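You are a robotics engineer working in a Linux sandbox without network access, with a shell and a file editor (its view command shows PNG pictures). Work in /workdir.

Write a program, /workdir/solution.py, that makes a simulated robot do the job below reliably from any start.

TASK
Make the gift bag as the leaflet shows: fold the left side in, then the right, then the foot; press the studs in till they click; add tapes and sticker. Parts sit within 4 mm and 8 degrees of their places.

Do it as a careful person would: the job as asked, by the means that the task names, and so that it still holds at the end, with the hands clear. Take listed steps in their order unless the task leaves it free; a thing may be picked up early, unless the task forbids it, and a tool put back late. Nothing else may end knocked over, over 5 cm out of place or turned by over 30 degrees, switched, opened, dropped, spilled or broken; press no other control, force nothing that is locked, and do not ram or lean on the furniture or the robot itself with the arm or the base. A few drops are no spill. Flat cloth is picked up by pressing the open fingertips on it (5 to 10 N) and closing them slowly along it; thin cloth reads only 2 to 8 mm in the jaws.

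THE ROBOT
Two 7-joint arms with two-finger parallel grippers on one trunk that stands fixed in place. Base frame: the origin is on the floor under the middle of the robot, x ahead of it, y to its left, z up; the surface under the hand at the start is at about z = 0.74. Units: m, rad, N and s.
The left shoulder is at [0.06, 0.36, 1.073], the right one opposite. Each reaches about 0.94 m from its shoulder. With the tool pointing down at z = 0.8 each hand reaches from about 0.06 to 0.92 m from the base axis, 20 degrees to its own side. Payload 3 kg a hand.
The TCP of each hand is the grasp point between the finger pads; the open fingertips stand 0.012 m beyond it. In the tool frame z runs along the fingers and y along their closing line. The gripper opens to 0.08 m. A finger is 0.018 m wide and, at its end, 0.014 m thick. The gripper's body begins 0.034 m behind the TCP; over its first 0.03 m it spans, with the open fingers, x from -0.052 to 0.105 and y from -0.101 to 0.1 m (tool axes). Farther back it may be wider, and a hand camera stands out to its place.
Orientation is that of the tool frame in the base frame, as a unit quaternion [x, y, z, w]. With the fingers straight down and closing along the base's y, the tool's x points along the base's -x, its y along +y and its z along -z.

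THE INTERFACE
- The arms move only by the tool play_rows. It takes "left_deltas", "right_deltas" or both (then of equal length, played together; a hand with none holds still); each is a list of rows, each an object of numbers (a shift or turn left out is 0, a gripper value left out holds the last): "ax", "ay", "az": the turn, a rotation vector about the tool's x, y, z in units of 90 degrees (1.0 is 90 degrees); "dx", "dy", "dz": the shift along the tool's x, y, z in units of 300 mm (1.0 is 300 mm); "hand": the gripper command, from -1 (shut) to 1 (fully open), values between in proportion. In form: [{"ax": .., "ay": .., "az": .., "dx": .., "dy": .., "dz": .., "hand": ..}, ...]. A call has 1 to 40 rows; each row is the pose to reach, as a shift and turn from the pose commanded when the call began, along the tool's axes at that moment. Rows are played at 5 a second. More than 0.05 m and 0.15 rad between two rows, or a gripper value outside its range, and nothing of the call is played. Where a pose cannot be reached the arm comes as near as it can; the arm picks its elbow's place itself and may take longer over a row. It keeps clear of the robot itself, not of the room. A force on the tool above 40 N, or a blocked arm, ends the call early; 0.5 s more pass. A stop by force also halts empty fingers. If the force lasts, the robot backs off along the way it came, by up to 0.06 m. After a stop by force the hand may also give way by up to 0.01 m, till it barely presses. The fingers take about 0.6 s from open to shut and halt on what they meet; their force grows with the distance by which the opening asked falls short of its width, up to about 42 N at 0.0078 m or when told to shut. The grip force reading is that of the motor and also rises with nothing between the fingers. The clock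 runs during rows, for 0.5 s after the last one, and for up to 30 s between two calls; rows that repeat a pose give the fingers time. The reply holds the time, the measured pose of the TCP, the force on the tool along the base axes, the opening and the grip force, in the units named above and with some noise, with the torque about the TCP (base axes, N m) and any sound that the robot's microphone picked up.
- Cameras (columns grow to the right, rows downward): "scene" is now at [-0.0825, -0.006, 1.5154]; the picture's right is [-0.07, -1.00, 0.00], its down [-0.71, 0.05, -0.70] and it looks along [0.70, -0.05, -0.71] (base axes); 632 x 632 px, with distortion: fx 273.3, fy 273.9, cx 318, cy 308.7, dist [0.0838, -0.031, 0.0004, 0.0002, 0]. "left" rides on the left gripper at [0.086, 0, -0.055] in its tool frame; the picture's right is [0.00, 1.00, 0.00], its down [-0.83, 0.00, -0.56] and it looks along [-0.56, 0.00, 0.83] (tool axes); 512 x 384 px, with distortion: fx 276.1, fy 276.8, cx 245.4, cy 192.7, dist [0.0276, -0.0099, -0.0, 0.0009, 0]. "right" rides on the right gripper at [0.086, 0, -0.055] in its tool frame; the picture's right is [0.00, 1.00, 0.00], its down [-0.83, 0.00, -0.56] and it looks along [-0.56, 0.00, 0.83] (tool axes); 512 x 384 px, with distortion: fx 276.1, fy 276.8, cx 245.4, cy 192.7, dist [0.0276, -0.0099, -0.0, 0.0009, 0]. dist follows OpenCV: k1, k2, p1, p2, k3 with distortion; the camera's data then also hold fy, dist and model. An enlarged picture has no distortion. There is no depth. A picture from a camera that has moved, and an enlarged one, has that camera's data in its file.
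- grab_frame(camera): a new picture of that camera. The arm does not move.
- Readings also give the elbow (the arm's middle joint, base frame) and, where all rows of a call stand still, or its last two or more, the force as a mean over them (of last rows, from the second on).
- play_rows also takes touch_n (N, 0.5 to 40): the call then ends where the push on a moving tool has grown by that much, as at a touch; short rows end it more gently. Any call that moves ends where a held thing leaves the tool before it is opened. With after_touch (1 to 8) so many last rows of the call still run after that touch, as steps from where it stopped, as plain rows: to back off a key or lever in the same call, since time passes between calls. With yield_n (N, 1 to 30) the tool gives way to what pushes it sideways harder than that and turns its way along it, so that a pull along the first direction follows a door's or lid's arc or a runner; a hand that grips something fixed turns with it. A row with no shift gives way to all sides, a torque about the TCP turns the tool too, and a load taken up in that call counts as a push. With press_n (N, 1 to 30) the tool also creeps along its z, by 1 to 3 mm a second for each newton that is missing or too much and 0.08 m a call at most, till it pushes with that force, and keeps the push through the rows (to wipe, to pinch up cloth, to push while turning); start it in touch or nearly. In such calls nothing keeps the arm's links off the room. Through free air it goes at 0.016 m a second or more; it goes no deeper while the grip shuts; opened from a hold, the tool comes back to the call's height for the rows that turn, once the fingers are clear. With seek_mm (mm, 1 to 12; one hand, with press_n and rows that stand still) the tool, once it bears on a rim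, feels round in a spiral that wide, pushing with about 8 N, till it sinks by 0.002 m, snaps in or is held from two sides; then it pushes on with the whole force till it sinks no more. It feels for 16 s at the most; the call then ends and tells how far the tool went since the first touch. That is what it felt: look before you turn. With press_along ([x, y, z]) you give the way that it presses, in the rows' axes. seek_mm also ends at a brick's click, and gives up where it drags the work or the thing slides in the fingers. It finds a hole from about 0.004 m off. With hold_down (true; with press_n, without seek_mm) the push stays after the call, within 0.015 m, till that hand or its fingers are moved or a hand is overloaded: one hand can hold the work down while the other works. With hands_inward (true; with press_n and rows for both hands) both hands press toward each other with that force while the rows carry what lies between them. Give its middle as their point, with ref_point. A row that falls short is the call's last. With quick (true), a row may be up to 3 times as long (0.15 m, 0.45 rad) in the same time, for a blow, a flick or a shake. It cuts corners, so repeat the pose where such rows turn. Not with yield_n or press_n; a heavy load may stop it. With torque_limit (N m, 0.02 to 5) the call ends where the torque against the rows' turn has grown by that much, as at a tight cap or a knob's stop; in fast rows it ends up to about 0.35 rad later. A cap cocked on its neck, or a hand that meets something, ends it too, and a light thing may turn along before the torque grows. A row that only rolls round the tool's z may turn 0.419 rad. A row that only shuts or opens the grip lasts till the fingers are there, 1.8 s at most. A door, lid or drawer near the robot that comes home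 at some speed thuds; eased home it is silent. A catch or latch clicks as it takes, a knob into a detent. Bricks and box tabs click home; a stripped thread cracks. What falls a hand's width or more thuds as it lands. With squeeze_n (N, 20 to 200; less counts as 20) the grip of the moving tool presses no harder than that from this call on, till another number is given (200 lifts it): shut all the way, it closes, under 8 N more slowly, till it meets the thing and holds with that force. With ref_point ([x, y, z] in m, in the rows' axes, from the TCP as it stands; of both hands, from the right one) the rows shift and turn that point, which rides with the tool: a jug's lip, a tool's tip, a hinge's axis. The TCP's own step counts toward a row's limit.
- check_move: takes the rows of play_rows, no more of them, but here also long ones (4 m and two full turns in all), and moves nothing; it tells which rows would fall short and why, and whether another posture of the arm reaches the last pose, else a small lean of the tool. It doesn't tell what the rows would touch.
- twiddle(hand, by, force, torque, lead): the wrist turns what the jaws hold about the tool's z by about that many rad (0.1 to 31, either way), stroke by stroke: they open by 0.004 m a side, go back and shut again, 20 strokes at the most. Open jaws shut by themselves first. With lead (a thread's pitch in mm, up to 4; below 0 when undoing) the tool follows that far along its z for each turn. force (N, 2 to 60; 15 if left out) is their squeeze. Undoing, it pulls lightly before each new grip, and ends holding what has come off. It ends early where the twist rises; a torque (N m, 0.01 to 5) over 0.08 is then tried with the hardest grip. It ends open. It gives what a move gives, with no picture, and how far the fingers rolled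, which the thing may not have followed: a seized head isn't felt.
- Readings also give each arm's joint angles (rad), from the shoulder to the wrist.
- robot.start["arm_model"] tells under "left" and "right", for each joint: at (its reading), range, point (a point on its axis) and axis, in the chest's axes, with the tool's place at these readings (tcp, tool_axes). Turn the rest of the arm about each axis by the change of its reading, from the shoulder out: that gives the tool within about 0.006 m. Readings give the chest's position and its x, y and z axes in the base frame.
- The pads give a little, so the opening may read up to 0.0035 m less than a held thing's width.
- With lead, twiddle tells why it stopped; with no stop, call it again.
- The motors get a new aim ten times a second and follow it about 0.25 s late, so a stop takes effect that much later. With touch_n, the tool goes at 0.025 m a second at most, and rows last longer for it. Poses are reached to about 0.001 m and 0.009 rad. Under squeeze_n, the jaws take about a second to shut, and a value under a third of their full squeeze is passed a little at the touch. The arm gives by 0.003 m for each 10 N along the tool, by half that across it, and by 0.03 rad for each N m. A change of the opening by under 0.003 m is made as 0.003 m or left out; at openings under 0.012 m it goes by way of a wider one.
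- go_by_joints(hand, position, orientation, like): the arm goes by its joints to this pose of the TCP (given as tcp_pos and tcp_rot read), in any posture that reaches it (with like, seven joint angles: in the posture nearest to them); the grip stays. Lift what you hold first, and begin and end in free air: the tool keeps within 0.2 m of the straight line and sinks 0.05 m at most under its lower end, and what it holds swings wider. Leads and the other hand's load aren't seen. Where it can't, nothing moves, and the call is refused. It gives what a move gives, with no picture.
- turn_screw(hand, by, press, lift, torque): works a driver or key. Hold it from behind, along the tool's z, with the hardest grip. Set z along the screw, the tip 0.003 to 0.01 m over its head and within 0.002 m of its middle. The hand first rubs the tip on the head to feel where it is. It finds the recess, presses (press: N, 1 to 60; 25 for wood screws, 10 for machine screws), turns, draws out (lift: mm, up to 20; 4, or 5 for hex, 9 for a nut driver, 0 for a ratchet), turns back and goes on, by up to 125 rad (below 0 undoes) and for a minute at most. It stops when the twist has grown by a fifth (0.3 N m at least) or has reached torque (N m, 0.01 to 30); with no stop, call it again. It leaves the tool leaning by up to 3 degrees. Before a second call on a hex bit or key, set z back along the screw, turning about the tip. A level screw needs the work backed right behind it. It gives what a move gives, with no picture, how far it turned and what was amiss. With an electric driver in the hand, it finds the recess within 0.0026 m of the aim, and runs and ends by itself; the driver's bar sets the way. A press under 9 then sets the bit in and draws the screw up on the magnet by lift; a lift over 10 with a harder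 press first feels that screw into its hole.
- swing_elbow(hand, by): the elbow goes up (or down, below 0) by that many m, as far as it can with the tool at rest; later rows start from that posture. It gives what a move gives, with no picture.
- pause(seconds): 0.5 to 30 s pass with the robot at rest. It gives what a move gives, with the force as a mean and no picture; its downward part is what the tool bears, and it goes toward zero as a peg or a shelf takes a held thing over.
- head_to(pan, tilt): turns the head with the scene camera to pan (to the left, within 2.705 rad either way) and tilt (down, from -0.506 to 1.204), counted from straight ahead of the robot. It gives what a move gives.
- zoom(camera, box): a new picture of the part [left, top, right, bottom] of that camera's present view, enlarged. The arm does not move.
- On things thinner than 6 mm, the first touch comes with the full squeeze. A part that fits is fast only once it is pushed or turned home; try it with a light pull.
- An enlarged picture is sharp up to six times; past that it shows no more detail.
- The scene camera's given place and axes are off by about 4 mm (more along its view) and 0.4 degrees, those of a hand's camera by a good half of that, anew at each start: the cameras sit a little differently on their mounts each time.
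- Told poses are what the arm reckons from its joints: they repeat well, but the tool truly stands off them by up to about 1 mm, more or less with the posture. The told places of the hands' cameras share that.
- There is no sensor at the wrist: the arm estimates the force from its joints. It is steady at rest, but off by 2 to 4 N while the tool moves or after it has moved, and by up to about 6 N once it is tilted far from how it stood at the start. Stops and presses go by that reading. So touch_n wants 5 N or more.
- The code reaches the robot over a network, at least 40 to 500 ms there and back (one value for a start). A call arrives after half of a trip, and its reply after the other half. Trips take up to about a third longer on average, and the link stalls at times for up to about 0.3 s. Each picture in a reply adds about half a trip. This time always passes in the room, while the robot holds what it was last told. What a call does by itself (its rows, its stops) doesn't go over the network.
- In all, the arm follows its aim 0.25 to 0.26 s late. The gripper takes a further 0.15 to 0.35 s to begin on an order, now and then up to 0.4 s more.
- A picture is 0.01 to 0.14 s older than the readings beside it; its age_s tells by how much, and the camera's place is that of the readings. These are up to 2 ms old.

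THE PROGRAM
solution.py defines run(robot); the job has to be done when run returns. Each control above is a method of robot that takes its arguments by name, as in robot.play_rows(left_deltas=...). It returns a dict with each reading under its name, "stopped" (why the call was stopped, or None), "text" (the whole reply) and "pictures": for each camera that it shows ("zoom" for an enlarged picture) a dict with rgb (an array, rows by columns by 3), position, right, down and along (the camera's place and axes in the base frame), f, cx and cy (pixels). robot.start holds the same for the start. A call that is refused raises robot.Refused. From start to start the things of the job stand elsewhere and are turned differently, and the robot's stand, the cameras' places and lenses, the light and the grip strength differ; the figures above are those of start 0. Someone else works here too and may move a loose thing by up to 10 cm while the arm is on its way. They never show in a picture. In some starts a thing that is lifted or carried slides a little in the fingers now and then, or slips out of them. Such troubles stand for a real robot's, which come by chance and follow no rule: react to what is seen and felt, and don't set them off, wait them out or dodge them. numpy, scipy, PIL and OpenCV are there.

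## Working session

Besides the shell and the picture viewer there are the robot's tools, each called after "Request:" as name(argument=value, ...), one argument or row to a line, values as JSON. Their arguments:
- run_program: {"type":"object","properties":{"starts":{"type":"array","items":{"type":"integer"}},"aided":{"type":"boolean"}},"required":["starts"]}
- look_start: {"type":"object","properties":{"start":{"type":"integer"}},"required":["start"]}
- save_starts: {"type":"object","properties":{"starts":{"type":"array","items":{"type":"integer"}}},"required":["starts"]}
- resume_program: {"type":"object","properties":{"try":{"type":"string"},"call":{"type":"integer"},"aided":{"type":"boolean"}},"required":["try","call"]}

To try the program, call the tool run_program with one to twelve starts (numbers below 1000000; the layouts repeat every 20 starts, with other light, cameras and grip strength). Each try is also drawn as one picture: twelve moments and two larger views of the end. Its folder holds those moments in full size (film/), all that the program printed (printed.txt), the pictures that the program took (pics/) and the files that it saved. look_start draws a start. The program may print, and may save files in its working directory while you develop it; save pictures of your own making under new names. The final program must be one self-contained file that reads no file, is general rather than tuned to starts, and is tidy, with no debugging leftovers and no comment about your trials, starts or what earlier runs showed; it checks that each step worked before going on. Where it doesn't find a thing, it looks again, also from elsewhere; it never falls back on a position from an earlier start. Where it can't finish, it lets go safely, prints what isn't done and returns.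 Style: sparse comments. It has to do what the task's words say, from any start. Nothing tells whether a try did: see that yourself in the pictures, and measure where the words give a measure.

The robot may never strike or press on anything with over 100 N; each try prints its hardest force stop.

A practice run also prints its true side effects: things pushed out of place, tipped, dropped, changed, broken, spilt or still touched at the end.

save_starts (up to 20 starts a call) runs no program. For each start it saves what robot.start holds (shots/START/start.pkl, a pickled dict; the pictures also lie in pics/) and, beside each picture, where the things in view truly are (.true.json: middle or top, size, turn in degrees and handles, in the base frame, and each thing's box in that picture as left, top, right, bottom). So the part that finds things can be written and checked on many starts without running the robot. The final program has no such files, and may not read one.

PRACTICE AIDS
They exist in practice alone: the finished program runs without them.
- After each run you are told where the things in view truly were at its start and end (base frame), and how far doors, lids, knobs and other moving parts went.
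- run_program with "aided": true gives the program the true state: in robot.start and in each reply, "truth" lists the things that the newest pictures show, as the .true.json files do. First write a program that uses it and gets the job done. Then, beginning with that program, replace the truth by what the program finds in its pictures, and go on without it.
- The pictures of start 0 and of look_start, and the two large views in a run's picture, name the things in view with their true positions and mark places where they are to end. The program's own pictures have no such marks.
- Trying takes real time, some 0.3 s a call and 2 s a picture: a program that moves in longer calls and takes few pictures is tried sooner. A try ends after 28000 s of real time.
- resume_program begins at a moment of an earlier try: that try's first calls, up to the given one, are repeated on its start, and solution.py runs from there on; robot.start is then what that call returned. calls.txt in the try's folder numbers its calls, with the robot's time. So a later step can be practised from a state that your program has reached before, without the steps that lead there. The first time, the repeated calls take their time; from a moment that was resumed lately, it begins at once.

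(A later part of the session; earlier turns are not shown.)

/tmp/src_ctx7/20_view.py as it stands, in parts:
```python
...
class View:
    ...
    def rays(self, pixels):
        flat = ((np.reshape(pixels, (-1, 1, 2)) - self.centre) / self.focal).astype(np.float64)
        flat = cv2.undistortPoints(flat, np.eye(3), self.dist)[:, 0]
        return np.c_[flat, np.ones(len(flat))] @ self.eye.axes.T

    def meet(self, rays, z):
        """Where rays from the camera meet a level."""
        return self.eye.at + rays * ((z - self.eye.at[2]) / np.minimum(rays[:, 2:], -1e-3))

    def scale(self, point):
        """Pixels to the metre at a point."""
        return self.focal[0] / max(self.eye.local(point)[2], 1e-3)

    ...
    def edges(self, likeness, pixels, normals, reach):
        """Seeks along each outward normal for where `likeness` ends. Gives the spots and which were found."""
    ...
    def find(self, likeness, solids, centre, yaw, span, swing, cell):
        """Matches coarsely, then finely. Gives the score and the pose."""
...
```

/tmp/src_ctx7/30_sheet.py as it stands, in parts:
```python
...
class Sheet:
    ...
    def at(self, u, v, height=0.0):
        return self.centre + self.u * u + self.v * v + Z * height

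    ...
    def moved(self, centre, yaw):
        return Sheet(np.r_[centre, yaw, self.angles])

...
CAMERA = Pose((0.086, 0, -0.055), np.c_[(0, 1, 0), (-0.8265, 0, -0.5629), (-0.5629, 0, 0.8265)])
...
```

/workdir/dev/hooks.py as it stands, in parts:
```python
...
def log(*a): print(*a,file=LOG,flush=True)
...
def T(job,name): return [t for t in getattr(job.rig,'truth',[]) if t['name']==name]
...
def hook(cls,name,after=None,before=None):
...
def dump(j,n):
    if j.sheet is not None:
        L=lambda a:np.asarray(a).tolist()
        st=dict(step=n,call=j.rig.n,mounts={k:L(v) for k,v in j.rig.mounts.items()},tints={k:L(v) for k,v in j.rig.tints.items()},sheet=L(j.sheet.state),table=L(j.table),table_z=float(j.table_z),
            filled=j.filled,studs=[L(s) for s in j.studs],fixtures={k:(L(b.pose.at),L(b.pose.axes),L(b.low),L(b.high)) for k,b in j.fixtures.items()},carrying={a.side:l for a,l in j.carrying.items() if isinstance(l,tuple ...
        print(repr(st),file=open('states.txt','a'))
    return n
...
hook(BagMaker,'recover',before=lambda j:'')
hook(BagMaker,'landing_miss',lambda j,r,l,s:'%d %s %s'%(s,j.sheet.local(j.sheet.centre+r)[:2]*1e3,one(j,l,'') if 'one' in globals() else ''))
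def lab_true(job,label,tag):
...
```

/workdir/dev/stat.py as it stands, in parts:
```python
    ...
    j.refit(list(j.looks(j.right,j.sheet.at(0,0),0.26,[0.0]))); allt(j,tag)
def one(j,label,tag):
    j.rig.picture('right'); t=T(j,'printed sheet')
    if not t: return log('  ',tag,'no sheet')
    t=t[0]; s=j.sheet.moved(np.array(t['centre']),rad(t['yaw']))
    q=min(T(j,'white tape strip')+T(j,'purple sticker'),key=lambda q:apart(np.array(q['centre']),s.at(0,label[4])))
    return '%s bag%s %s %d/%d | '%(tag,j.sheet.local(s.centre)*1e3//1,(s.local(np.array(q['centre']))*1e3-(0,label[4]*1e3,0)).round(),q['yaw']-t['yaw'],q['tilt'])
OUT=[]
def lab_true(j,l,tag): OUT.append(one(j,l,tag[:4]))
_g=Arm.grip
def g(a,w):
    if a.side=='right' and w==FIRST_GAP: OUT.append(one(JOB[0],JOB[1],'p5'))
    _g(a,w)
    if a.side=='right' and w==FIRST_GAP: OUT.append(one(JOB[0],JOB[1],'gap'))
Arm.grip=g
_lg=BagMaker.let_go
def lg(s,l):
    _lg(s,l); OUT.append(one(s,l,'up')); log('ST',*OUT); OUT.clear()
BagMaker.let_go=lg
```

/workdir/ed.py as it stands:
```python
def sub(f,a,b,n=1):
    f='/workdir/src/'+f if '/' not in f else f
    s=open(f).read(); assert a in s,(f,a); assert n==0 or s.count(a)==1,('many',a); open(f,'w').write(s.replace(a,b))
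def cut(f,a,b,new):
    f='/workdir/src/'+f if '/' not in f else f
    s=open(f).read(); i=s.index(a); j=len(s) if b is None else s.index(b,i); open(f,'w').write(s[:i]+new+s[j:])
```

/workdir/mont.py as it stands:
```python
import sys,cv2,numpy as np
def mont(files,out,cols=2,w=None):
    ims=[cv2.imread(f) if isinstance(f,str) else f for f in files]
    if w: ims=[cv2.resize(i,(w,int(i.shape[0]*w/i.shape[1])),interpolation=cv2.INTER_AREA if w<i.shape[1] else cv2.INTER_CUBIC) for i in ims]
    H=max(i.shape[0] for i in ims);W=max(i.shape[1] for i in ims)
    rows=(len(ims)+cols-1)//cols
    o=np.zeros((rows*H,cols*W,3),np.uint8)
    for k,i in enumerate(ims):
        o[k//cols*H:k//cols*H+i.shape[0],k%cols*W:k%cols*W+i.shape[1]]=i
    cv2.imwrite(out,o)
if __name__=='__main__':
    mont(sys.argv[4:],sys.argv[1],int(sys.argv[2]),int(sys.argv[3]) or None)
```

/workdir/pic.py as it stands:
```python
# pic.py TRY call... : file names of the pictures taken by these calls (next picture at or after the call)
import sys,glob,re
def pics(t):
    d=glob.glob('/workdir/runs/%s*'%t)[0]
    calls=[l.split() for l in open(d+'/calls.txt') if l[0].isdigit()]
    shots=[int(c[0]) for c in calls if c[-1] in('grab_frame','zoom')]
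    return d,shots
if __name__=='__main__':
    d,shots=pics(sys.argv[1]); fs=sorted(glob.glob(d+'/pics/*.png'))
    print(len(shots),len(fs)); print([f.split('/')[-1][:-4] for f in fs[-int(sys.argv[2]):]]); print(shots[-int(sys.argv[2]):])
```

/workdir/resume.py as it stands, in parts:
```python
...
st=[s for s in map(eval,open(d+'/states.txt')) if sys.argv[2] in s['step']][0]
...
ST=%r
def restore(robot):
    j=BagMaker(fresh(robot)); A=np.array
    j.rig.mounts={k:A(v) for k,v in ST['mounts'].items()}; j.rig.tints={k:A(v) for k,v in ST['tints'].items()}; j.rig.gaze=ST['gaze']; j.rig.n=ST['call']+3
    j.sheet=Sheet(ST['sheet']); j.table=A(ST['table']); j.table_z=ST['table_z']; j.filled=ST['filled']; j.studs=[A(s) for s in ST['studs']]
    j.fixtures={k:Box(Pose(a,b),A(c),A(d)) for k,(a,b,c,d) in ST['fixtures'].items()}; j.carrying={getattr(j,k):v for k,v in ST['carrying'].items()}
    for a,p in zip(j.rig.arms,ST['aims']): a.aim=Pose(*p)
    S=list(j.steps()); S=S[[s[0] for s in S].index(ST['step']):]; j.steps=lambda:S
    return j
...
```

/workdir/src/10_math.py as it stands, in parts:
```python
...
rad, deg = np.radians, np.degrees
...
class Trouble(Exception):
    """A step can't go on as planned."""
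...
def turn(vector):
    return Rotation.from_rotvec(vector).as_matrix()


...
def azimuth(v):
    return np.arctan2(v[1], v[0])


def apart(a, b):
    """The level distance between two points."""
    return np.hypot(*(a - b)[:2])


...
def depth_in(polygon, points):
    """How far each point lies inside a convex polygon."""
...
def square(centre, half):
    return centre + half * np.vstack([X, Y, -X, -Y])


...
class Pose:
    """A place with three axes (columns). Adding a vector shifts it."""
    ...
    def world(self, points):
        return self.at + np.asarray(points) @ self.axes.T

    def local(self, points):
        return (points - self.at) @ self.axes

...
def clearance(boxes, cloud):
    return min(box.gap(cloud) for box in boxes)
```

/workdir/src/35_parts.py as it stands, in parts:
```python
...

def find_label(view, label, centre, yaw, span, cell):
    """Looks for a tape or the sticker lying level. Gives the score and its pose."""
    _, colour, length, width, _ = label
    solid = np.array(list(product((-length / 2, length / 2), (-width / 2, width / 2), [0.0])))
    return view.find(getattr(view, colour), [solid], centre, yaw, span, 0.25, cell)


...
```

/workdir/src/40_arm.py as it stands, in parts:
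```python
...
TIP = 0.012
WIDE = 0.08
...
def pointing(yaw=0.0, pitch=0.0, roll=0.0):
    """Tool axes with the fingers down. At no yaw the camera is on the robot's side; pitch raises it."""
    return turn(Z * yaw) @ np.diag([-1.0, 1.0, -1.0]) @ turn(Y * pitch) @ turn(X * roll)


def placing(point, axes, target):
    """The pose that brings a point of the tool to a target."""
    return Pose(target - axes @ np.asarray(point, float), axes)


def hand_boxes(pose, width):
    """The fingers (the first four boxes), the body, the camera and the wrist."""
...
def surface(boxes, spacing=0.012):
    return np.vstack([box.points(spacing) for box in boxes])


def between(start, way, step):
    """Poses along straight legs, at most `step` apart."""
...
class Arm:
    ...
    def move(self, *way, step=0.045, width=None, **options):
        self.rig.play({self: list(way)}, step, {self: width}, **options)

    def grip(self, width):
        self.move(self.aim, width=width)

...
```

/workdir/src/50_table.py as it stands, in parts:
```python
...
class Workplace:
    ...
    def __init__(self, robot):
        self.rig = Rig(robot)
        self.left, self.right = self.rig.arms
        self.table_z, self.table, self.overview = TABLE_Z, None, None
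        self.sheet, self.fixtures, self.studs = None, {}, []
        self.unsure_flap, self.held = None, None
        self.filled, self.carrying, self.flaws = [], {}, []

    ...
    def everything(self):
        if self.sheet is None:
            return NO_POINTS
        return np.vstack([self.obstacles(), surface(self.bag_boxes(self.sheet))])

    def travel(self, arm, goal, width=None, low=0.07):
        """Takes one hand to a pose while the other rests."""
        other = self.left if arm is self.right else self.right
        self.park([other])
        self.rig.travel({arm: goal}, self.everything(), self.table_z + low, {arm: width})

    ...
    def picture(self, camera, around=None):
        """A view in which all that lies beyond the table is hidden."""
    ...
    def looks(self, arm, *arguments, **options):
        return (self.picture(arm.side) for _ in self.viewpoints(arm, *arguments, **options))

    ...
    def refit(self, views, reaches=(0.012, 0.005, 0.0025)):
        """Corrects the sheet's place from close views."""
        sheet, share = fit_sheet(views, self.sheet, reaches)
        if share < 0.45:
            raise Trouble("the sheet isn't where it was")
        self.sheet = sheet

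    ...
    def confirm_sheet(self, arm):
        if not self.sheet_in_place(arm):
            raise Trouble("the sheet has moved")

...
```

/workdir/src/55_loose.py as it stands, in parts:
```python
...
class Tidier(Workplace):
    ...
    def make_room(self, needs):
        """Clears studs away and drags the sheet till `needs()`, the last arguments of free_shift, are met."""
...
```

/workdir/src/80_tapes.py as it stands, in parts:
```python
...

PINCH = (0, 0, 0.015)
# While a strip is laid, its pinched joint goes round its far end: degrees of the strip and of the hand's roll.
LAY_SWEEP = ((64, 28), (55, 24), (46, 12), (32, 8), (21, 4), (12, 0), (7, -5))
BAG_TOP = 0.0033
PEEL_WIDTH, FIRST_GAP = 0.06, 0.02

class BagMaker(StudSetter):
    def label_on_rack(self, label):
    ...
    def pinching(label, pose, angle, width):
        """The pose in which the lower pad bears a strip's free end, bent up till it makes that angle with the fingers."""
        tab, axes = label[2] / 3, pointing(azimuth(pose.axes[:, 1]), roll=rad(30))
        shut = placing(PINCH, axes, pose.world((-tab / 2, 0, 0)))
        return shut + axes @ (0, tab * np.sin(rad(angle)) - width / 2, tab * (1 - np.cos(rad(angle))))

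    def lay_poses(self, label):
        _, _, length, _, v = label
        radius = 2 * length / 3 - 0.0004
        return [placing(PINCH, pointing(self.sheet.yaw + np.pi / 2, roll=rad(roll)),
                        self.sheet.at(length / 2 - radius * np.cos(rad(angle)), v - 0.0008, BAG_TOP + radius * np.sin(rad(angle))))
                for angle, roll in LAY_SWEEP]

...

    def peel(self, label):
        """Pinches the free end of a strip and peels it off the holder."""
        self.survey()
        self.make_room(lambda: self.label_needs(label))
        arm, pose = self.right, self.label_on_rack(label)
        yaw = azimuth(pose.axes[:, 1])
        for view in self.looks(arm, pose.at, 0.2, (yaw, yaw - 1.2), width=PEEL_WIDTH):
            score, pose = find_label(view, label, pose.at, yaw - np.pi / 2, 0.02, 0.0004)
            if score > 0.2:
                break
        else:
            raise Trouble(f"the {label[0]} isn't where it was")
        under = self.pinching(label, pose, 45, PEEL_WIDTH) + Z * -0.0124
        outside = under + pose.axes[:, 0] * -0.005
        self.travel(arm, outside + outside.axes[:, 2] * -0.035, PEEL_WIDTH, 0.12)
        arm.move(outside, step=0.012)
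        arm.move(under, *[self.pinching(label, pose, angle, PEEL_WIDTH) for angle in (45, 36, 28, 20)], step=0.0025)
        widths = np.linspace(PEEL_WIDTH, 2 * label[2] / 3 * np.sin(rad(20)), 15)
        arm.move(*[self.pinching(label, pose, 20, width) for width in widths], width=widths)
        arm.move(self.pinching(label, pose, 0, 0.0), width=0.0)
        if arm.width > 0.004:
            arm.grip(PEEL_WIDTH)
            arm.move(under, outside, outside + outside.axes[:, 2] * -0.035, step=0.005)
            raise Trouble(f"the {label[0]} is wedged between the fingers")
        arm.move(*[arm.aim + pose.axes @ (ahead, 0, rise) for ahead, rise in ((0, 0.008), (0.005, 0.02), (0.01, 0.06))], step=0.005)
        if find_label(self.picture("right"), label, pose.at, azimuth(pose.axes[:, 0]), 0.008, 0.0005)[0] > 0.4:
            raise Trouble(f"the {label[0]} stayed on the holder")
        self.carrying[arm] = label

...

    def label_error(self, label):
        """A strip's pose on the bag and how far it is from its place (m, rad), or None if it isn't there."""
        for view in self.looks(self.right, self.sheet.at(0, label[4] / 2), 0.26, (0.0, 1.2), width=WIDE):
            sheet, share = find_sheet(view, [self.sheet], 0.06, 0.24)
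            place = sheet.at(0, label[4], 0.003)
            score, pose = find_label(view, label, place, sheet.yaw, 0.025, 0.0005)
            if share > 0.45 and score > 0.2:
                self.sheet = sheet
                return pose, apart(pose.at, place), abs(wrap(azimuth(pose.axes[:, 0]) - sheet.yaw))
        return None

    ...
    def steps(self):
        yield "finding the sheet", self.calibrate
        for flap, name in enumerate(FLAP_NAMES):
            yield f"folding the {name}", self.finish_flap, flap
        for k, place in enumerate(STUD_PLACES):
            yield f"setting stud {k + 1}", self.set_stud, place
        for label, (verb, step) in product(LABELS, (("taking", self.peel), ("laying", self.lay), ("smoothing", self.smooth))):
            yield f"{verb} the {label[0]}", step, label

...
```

View /tmp/m.png

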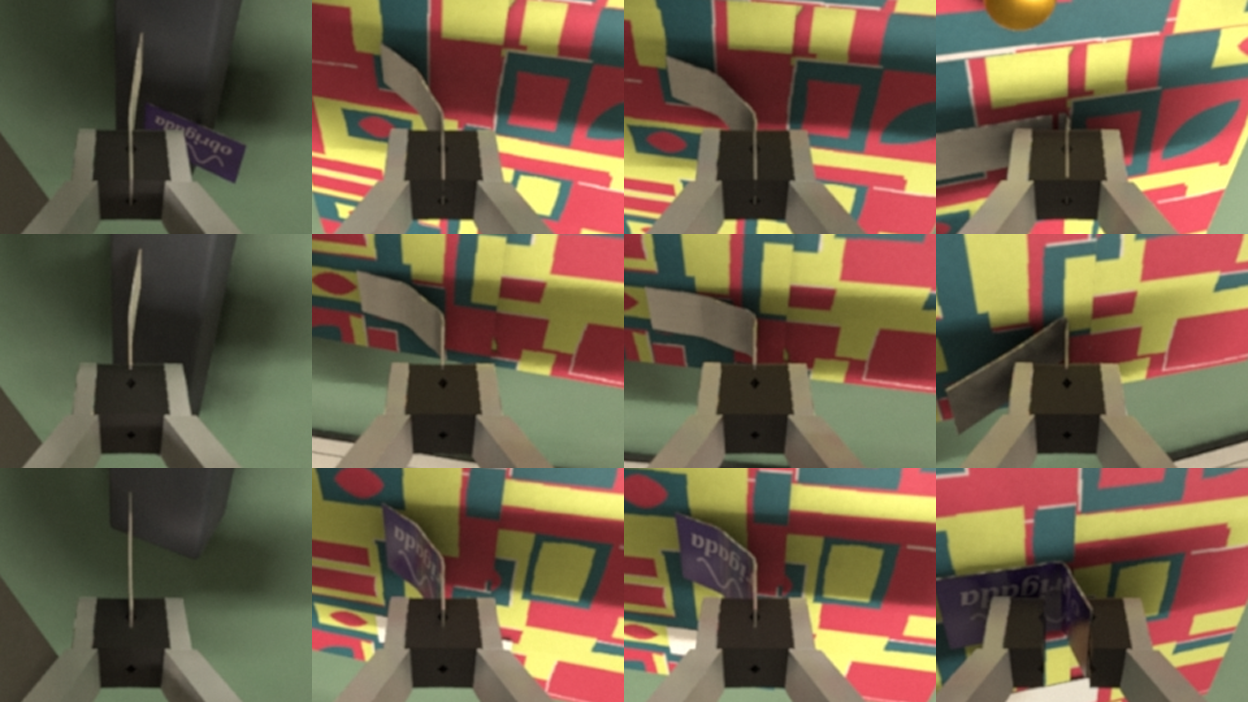

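```bash
cd /workdir
cp -r src /tmp/src_090
cat > /tmp/e.py <<'E'
from ed import *
f='80_tapes.py'
sub(f,"PINCH = (0, 0, 0.015)\n","PINCH = (0, 0, 0.016)\n")
sub(f,"(32, 8), (21, 4), (12, 0), (7, -5))","(32, 8), (21, 10), (11, 12))")
sub(f,"PEEL_WIDTH, FIRST_GAP = 0.06, 0.02","PEEL_WIDTH, FIRST_GAP = 0.06, 0.013")
cut(f,"    def lay_poses","    def peel",'''    def lay_poses(self, label, joint, free):
        """The hand's way for a strip whose last `free` metres hang from a joint, a pose in the tool's axes."""
        _, _, length, _, v = label
        return [placing(joint.at, pointing(self.sheet.yaw + np.pi / 2, roll=rad(roll)) @ joint.axes.T,
                        self.sheet.at(length / 2 - 0.99 * free * np.cos(rad(angle)), v, BAG_TOP + 0.99 * free * np.sin(rad(angle))))
                for angle, roll in LAY_SWEEP]

    def pinning(self, label):
        """The pose and the opening in which the outer finger bears on a strip's far end."""
        _, _, length, _, v = label
        width, axes = 0.72 * length - 0.014, pointing(self.sheet.yaw + np.pi / 2, roll=rad(-12))
        return placing((0, -width / 2 - 0.014, TIP), axes, self.sheet.at(length / 3, v, BAG_TOP)), width

    def label_needs(self, label):
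        sheet, poses = self.sheet, self.lay_poses(label, Pose(PINCH, np.eye(3)), 2 * label[2] / 3)
        supports = np.array([sheet.at(u, v) for u in (-0.05, 0.07) for v in (min(label[4], 0.0) - 0.035, 0.09)])
        needs = [[sheet], [(self.right, pose, 0.05) for pose in (poses[0], poses[3], poses[-1], self.pinning(label)[0])], supports]
        if self.right not in self.carrying:
            needs.append(surface(hand_boxes(self.pinching(label, self.label_on_rack(label), 45, PEEL_WIDTH), PEEL_WIDTH), 0.02))
        return needs

''')
cut(f,"        arm.move(self.pinching(label, pose, 0, 0.0), width=0.0)","    def label_error",'''        self.carrying.add(arm)
        arm.move(self.pinching(label, pose, 0, 0.0), width=0.0)
        if arm.width > 0.004:
            self.carrying.clear()
            arm.grip(PEEL_WIDTH)
            arm.move(under, outside, outside + outside.axes[:, 2] * -0.035, step=0.005)
            raise Trouble(f"the {label[0]} is wedged between the fingers")
        arm.move(*[arm.aim + pose.axes @ (ahead, 0, rise) for ahead, rise in ((0, 0.008), (0.005, 0.02), (0.01, 0.06))], step=0.005)

    def hanging(self, label):
        """Shows a strip to the other hand's camera over bare table. Gives its first free joint and the length beyond."""
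        arm, length, cloud, axes = self.right, label[2], self.everything(), pointing(roll=rad(-40))

        def showing(backdrop):
            return placing(0.03 * Z, axes, backdrop + axes[:, 1] * 0.22)

        def room(backdrop):
            return min(np.hypot(*(cloud - backdrop)[:, :2].T).min(), depth_in(self.table, backdrop),
                       clearance(hand_boxes(showing(backdrop), 0.0), cloud))

        pose = showing(max(np.array(list(product(np.arange(0.34, 0.59, 0.04), np.arange(-0.36, 0.0, 0.04), [self.table_z]))), key=room))
        self.travel(arm, pose, 0.0, 0.13)
        watching = placing(CAMERA.world(0.33 * Z), pointing(-np.pi / 2, rad(-16)), pose.world(0.03 * Z))
        self.rig.travel({self.left: watching}, cloud, self.table_z + 0.1, {self.left: WIDE})
        view = self.picture("left", square(pose.world(0.03 * Z), 0.04))
        plane = Pose(arm.pose.at, arm.pose.axes[:, [2, 0, 1]])
        view.eye = Pose(plane.local(view.eye.at), plane.axes.T @ view.eye.axes)
        score, strip = view.find(view.foreign, [label_corners(label)], X * (PINCH[2] + length / 6), 0.0, 0.02, 0.6, 0.0003)
        if score < 0.15:
            self.carrying.clear()
            raise Trouble(f"the {label[0]} isn't in the fingers")
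        free = 2 * length / 3 if strip.world(X * -length / 6)[0] > TIP - 0.001 else length / 3
        along, across, _ = strip.world(X * (length / 2 - free))
        return Pose((across, 0, along), turn(Y * azimuth(strip.axes[:, 0]))), free

    def landing_miss(self, label):
        """How far along the bag a strip's far end rests from its place; it slides there till it lies flat."""
        _, _, length, width, v = label
        sheet, miss = self.sheet, 0.0
        view = self.picture("right", square(sheet.at(length / 2, v, BAG_TOP), 0.04))
        for _ in range(2):
            points = np.array([sheet.at(length / 2 + miss, v + part * width, BAG_TOP) for part in np.linspace(-0.4, 0.35, 11)])
            pixels, normals = view.normals(points, points + 0.001 * sheet.v, points - 0.005 * sheet.u)
            found, good = view.edges(view.strip, pixels, normals, 0.008 * view.scale(points[0]))
            if good.sum() > 4:
                miss += np.median((view.meet(view.rays(found), points[0, 2]) - points)[good] @ sheet.u)
        return miss

    def lay(self, label):
        """Takes a strip, sets its hanging end down and lays the rest after it."""
        arm = self.right
        if label in self.laid:
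            return
        if arm not in self.carrying:
            self.peel(label)
        self.make_room(lambda: self.label_needs(label))
        self.refit(list(self.looks(arm, self.sheet.at(0, -0.01), 0.26, [0.0])))
        poses = self.lay_poses(label, *self.hanging(label))
        self.travel(arm, poses[0] + Z * 0.02, low=0.11)
        self.confirm_sheet(arm)
        arm.move(*poses[:4], step=0.004)
        for _ in range(3):
            miss = self.landing_miss(label)
            poses = [pose + self.sheet.u * -miss for pose in poses]
            if abs(miss) < 0.001:
                break
            arm.move(poses[3], step=0.003)
        arm.move(*poses[3:], step=0.003)
        self.carrying.clear()
        self.laid.append(label)
        self.let_go(label)

    def let_go(self, label):
        """Opens the jaws a little. Then one finger holds the far end down while the other leaves the glue."""
        arm, (pose, width) = self.right, self.pinning(label)
        arm.grip(FIRST_GAP)
        way = between(arm.aim, [pose], 0.004)
        arm.move(*way, pose + Z * -0.002, pose + Z * -0.0035, width=np.linspace(FIRST_GAP, width, len(way) + 1)[1:])
        arm.move(arm.aim, arm.aim + arm.aim.axes[:, 1] * 0.016, step=0.002, width=width + 0.004 * np.arange(1, 9))
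        arm.move(arm.aim + Z * 0.05, step=0.004)

''')
sub(f,'''(("taking", self.peel), ("laying", self.lay), ("smoothing", self.smooth))''','''(("laying", self.lay), ("smoothing", self.smooth))''')
sub('50_table.py',"self.filled, self.carrying, self.flaws = [], {}, []","self.filled, self.laid, self.carrying, self.flaws = [], [], set(), []")
sub('35_parts.py','''def find_label(view, label, centre, yaw, span, cell):
    """Looks for a tape or the sticker lying level. Gives the score and its pose."""
    _, colour, length, width, _ = label
    solid = np.array(list(product((-length / 2, length / 2), (-width / 2, width / 2), [0.0])))
    return view.find(getattr(view, colour), [solid], centre, yaw, span, 0.25, cell)
''','''def label_corners(label):
    _, _, length, width, _ = label
    return np.array(list(product((-length / 2, length / 2), (-width / 2, width / 2), [0.0])))


def find_label(view, label, centre, yaw, span, cell):
    """Looks for a tape or the sticker lying level. Gives the score and its pose."""
    return view.find(getattr(view, label[1]), [label_corners(label)], centre, yaw, span, 0.25, cell)
''')
h='/workdir/dev/hooks.py'
sub(h,"carrying={a.side:l for a,l in j.carrying.items() if isinstance(l,tuple)}","carrying=[a.side for a in j.carrying]")
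cut(h,"hook(BagMaker,'landing_miss'",None,'''hook(BagMaker,'landing_miss',lambda j,r,l:'%.1f %s'%(r*1e3,one(j,l,'') if 'one' in globals() else ''))
hook(BagMaker,'hanging',lambda j,r,l:'x %.1f p %.1f skew %.1f free %.0f'%(r[0].at[0]*1e3,r[0].at[2]*1e3-12,deg(np.arcsin(r[0].axes[0,2])),r[1]*1e3))
''')
open('/workdir/dev/stat.py','w').write('''def one(j,label,tag):
    j.rig.picture('right'); t=T(j,'printed sheet')
    if not t: return tag+' no sheet'
    t=t[0]; s=j.sheet.moved(np.array(t['centre']),rad(t['yaw']))
    q=min(T(j,'white tape strip')+T(j,'purple sticker'),key=lambda q:apart(np.array(q['centre']),s.at(0,label[4])))
    return '%s b%s %s %d/%d |'%(tag,(j.sheet.local(s.centre)[:2]*1e3).round().astype(int),(s.local(np.array(q['centre']))*1e3-(0,label[4]*1e3,0)).round().astype(int),q['yaw']-t['yaw'],q['tilt'])
_lg=BagMaker.let_go; _mv=Arm.move
def lg(s,l):
    out=[]
    def mv(a,*w,**k):
        out.append(one(s,l,'%.0fN'%a.load)); _mv(a,*w,**k)
    Arm.move=mv
    try: _lg(s,l)
    finally: Arm.move=_mv
    log('ST',*out,one(s,l,'up'))
BagMaker.let_go=lg
''')
r='/workdir/resume.py'
sub(r,"j.carrying={getattr(j,k):v for k,v in ST['carrying'].items()}","j.carrying={getattr(j,k) for k in ST['carrying']}")
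sub(r,"[s[0] for s in S].index(ST['step'])","[s[0] for s in S].index(ST['step'].replace('taking','laying'))")
E
./py.sh /tmp/e.py
cat > st.sh <<'E'
#!/bin/sh
# st.sh TRY: strip traces
for d in /workdir/runs/$1*; do echo "== $(basename $d)"; grep -E "^ST| hanging |landing_miss" $d/log.txt | sed -E 's/ +/ /g; s/\[ /[/g; s/^ [0-9]+ [0-9]+ hanging/H/; s/^ [0-9]+ [0-9]+ landing_miss ([-0-9.]+).*/ m\1/' | tr -d '\n' | sed -E 's/H /\nH /g; s/ST/ ::/g; s/ free (40|35)//g' | cut -c1-${2:-260}; echo; done
E
python3 resume.py 075_start53 'taking the first' dev/stat.py
```

```text
1745 solution.py
075_start53 185
```

Request:
resume_program(
  try="075_start53",
  call=185,
  aided=true,
)

```text
start 53: the program ran to its end; ended at 554 s after 138 calls; force stops 1, the hardest at 46 N; side effects: none; picture: runs/094_start53/film.png
truly, at the start (base frame, m): printed sheet middle [0.429, -0.097, 0.74], turned -98.0 degrees; white tape strip middle [0.426, -0.386, 0.785], turned -126.0 degrees; white tape strip middle [0.475, -0.422, 0.785], turned -126.0 degrees; purple sticker middle [0.529, -0.458, 0.786], turned -126.0 degrees; gold press stud middle [0.445, 0.17, 0.747], turned -78.0 degrees; gold press stud middle [0.594, -0.089, 0.747], turned 46.0 degrees; gold press stud middle [0.588, -0.131, 0.747], turned 168.0 degrees; printed sheet left flap middle [0.448, 0.025, 0.756], turned to 19.5 degrees (shut 180.0, open 0.0); tape strip holder middle [0.467, -0.441, 0.762], turned -126.0 degrees; printed sheet right flap middle [0.414, -0.22, 0.756], turned to 19.5 degrees (shut 180.0, open 0.0); stud holder middle [0.452, 0.202, 0.748], turned -126.0 degrees; leaflet middle [0.73, -0.129, 0.873], turned -91.0 degrees; printed sheet foot flap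 middle [0.303, -0.08, 0.751], turned to 32.0 degrees (shut 180.0, open 0.0)
truly, at the end (base frame, m): printed sheet middle [0.457, -0.059, 0.74], turned -94.0 degrees; white tape strip middle [0.422, -0.058, 0.744], turned -93.0 degrees; white tape strip middle [0.538, -0.063, 0.744], turned -94.0 degrees; purple sticker middle [0.481, -0.06, 0.744], turned -94.0 degrees; gold press stud middle [0.365, -0.108, 0.749], turned -141.0 degrees; gold press stud middle [0.368, -0.053, 0.749], turned 43.0 degrees; gold press stud middle [0.372, 0.001, 0.749], turned 163.0 degrees; tape strip holder middle [0.466, -0.442, 0.762], turned -125.0 degrees; stud holder middle [0.453, 0.203, 0.748], turned -126.0 degrees
truly, parts that move: printed sheet left flap turns from 180 (shut) to 0 (open) degrees: 19.5 at the start, 19.5 to 180.1 on the way, 179.6 at the end; printed sheet right flap turns from 180 (shut) to 0 (open) degrees: 19.5 at the start, 19.5 to 180.3 on the way, 179.7 at the end; printed sheet foot flap turns from 180 (shut) to 0 (open) degrees: 32 at the start, 32 to 179.6 on the way, 179.6 at the end
laying the second tape: the second tape isn't in the fingers
laying the second tape: the move stopped (stopped in row 1 (right hand): the force on the tool passed its limit at 46 N (the readings are from after the stop); the commanded pose is now the measured one)
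[]
```

```bash
cd /workdir && ./st.sh 094; grep -E "!|landing" runs/094*/log.txt | cut -c1-150; python3 pic.py 094 60 | head -2
```

```text
== 094_start53

H x -1.2 p 1.9 skew 1.7 m0.3 :: 0N b[0 -1] [8 0 16] 0/14 | 0N b[-1 -1] [6 0 17] 0/18 | 7N b[-1 1] [7 1 17] 0/25 | 7N b[0 1] [1 1 4] 0/0 | up b[-1 0] [1 1 4] 0/0 |
H x -0.1 p 4.6 skew 0.9 m-0.8 :: 1N b[1 -1] [7 0 17] 0/14 | 1N b[1 -1] [4 1 17] 0/18 | 5N b[1 0] [4 1 15] 0/19 | 6N b[3 0] [-1 1 7] 0/11 | up b[2 -1] [-1 1 4] 0/0 |
H x -0.1 p 1.0 skew 1.0 m-1.5 m0.2 :: 2N b[1 -1] [6 0 15] 0/16 | 2N b[-4 -1] [7 1 16] 0/11 | 6N b[-9 0] [8 1 15] 0/14 | 5N b[-9 1] [-1 1 4] 0/0 | up b[-9 0] [-1 1 4] 0/0 |

 208   333  landing_miss 0.3  b[0 0] [12 -1 24] 0/44 |
   ! 252 [] stopped in row 1 (right hand): the force on the tool passed its limit at 46 N (the readings are from after the stop); the commanded pose i
 265   445  landing_miss -0.8  b[ 0 -1] [11  1 25] 0/45 |
 302   519  landing_miss -1.5  b[ 0 -1] [ 9  0 22] 0/45 |
 305   520  landing_miss 0.2  b[ 0 -1] [10  0 22] 0/45 |
102 50
['221_left', '222_right', '223_scene', '225_zoom', '227_right', '236_right', '239_zoom', '243_right', '245_zoom', '246_right', '248_right', '250_right', '252_right', '254_right', '257_right', '259_right', '266_zoom', '268_right', '278_right', '281_zoom', '284_zoom', '285_zoom', '288_right', '296_zoom', '298_right', '302_zoom', '305_right', '307_zoom', '308_right', '310_right', '312_right', '315_right', '317_right', '319_right', '321_right', '327_zoom', '329_right', '337_right', '341_zoom', '345_right', '347_zoom', '348_right', '350_zoom', '351_right', '353_right', '355_right', '357_right', '360_right', '362_right', '364_right']
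```

```bash
cd /workdir && a=runs/094_start53/pics; python3 mont.py /tmp/m.png 3 400 $a/268_right.png $a/281_zoom.png $a/288_right.png $a/302_zoom.png $a/239_zoom.png $a/341_zoom.png
```

```text
(no output)
```

View /tmp/m.png

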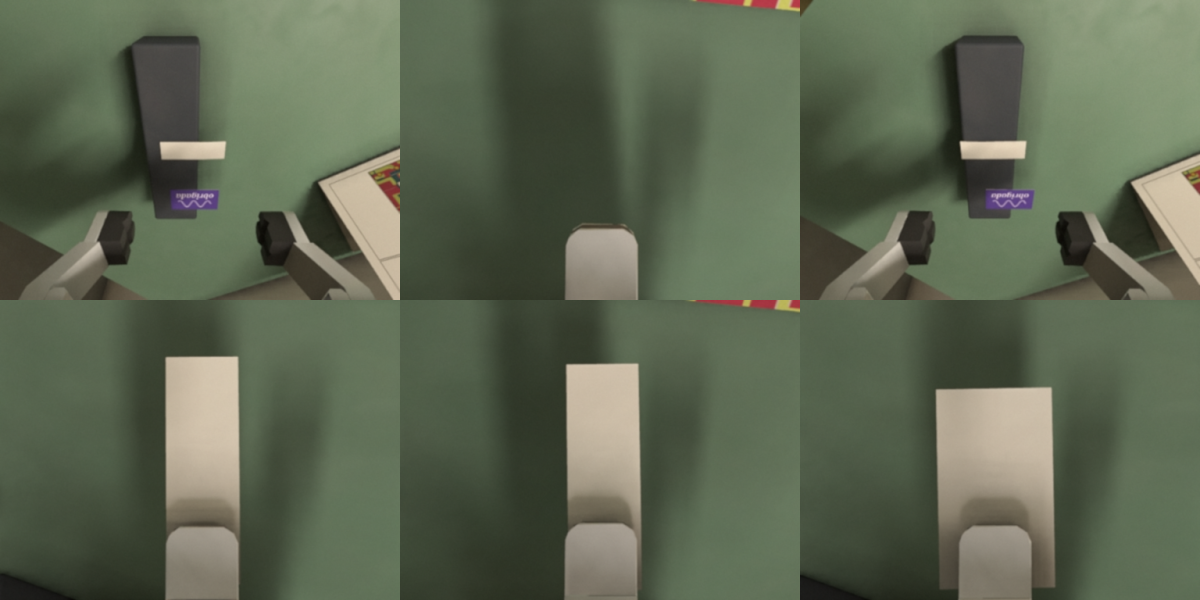

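```bash
cd /workdir; grep -A26 "setting stud 1" runs/090_start65/log.txt | sed -E "s/ true \['', '', ''\]//; s/ +/ /g; s/ fix 3//" | grep -v -E "refit|free_shift" | cut -c1-170; echo; grep -A22 "setting stud 3" runs/090_start66/log.txt | sed -E "s/ true \['', '', ''\]//; s/ +/ /g; s/ fix 3//" | grep -v -E "free_shift" | cut -c1-170; python3 pic.py 090_start65 40
```

```text
 127 217 >attempt setting stud 1
 131 224 examine at [347.7 225.3 749.4] tilt 0 az 0 err [-0.3 0.3 0.4] true tilt 0
 131 224 grasp_plan yaw 0 pitch 0 at [0. 0. 8.] room 0.0162
 137 232 >recover 
 141 238 survey S(0.443 0.065 -91) err [0.7 0.5 0.4] -0.3 ang [180. 180. 166.] studs [[378, 360], [279, 302], [487, 222]]
 145 246 examine at [486.1 223.3 749.4] tilt 0 az 0 err [0.1 0.3 0.4] true tilt 0
 145 246 grasp_plan yaw 0 pitch 0 at [0. 0. 8.] room 0.0175
 151 254 pick w 0.0125
 ! 157 ['heard: snap'] None
 158 263 push_home True
 160 265 >attempt setting stud 2
 162 270 >recover 
 164 275 survey S(0.443 0.064 -91) err [1.2 0.5 0.4] -0.3 ang [180. 180. 166.] studs [[378, 360], [279, 302]]
 166 281 >recover 
 168 286 survey S(0.443 0.065 -91) err [1.2 0.5 0.4] -0.3 ang [180. 180. 166.] studs [[378, 360], [280, 302]]
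 170 293 >recover 
 172 298 survey S(0.443 0.064 -91) err [1.3 0.4 0.4] -0.3 ang [180. 180. 166.] studs [[378, 360], [279, 302]]
 174 304 >recover 
 176 309 survey S(0.443 0.064 -91) err [1.2 0.5 0.4] -0.3 ang [180. 180. 166.] studs [[378, 361], [281, 302]]

 208 314 >attempt setting stud 3
 212 320 examine at [593.4 282.6 749.2] tilt 0 az 0 err [ 0.4 -0.4 0.2] true tilt 0
 212 320 grasp_plan yaw 0 pitch 0 at [0. 0. 8.] room 0.0209
 214 323 >recover 
 218 333 survey S(0.496 0.020 -89) err [2.1 0.1 0.2] -0.0 ang [180. 180. 165.] studs [[658, 316]]
 222 340 examine at [661.8 317.8 749.2] tilt 0 az 0 err [-0.2 -0.2 0.2] true tilt 180
 222 340 grasp_plan yaw 0 pitch 0 at [0. 0. 8.] room 0.0455
 228 348 pick w 0.0124
 230 352 refit S(0.493 0.020 -89) err [-1.1 0.4 0.2] 0.5 ang [180. 178. 165.] true ['179.6', '179.7', '179.6']
 ! 236 [] stopped in row 1 (left hand): the force on the tool passed its limit at 40 N (the readings are from after the stop); the commanded pose is now the measured one
 237 360 push_home False
 243 368 examine at [405.6 -37.7 752.7] tilt 180 az -91 err [-0.4 0.3 2.7] true tilt 180
 243 368 >recover 
 245 371 survey S(0.496 0.020 -89) err [ 2.3 -0.1 0.2] 0.0 ang [180. 180. 165.] studs [[406, -38]]
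 249 380 examine at [405.3 -37.7 753.2] tilt 180 az 3 err [-0.7 0.3 3.2] true tilt 180
 249 380 grasp_plan yaw 0 pitch -15 at [-4. 0. 10.8] room 0.0017
 255 388 pick w 0.0122
 260 399 set_aside [400. 320. 748.] pitch 52
 264 404 survey S(0.496 0.020 -89) err [ 2.2 -0.1 0.2] 0.0 ang [180. 180. 165.] studs [[396, 323]]
 268 411 examine at [398.7 323.3 747.3] tilt 92 az -85 err [ 0.5 -0.7 0.4] true tilt 92
52 55
['036_left', '041_left', '058_zoom', '059_zoom', '062_zoom', '064_zoom', '067_left', '081_zoom', '084_right', '093_zoom', '096_left', '097_right', '104_right', '120_zoom', '121_zoom', '124_right', '125_left', '131_left', '148_zoom', '151_left', '153_left', '155_zoom', '157_zoom', '160_left', '168_zoom', '171_zoom', '173_zoom', '175_left', '182_left', '191_zoom', '194_zoom', '196_zoom', '198_zoom', '201_zoom', '203_zoom', '205_zoom', '208_zoom', '210_zoom', '212_zoom', '215_zoom']
[29, 34, 47, 48, 50, 52, 54, 65, 67, 75, 77, 78, 85, 98, 99, 101, 102, 108, 123, 125, 127, 129, 131, 133, 141, 143, 145, 147, 153, 162, 164, 166, 168, 170, 172, 174, 176, 178, 180, 182]
```

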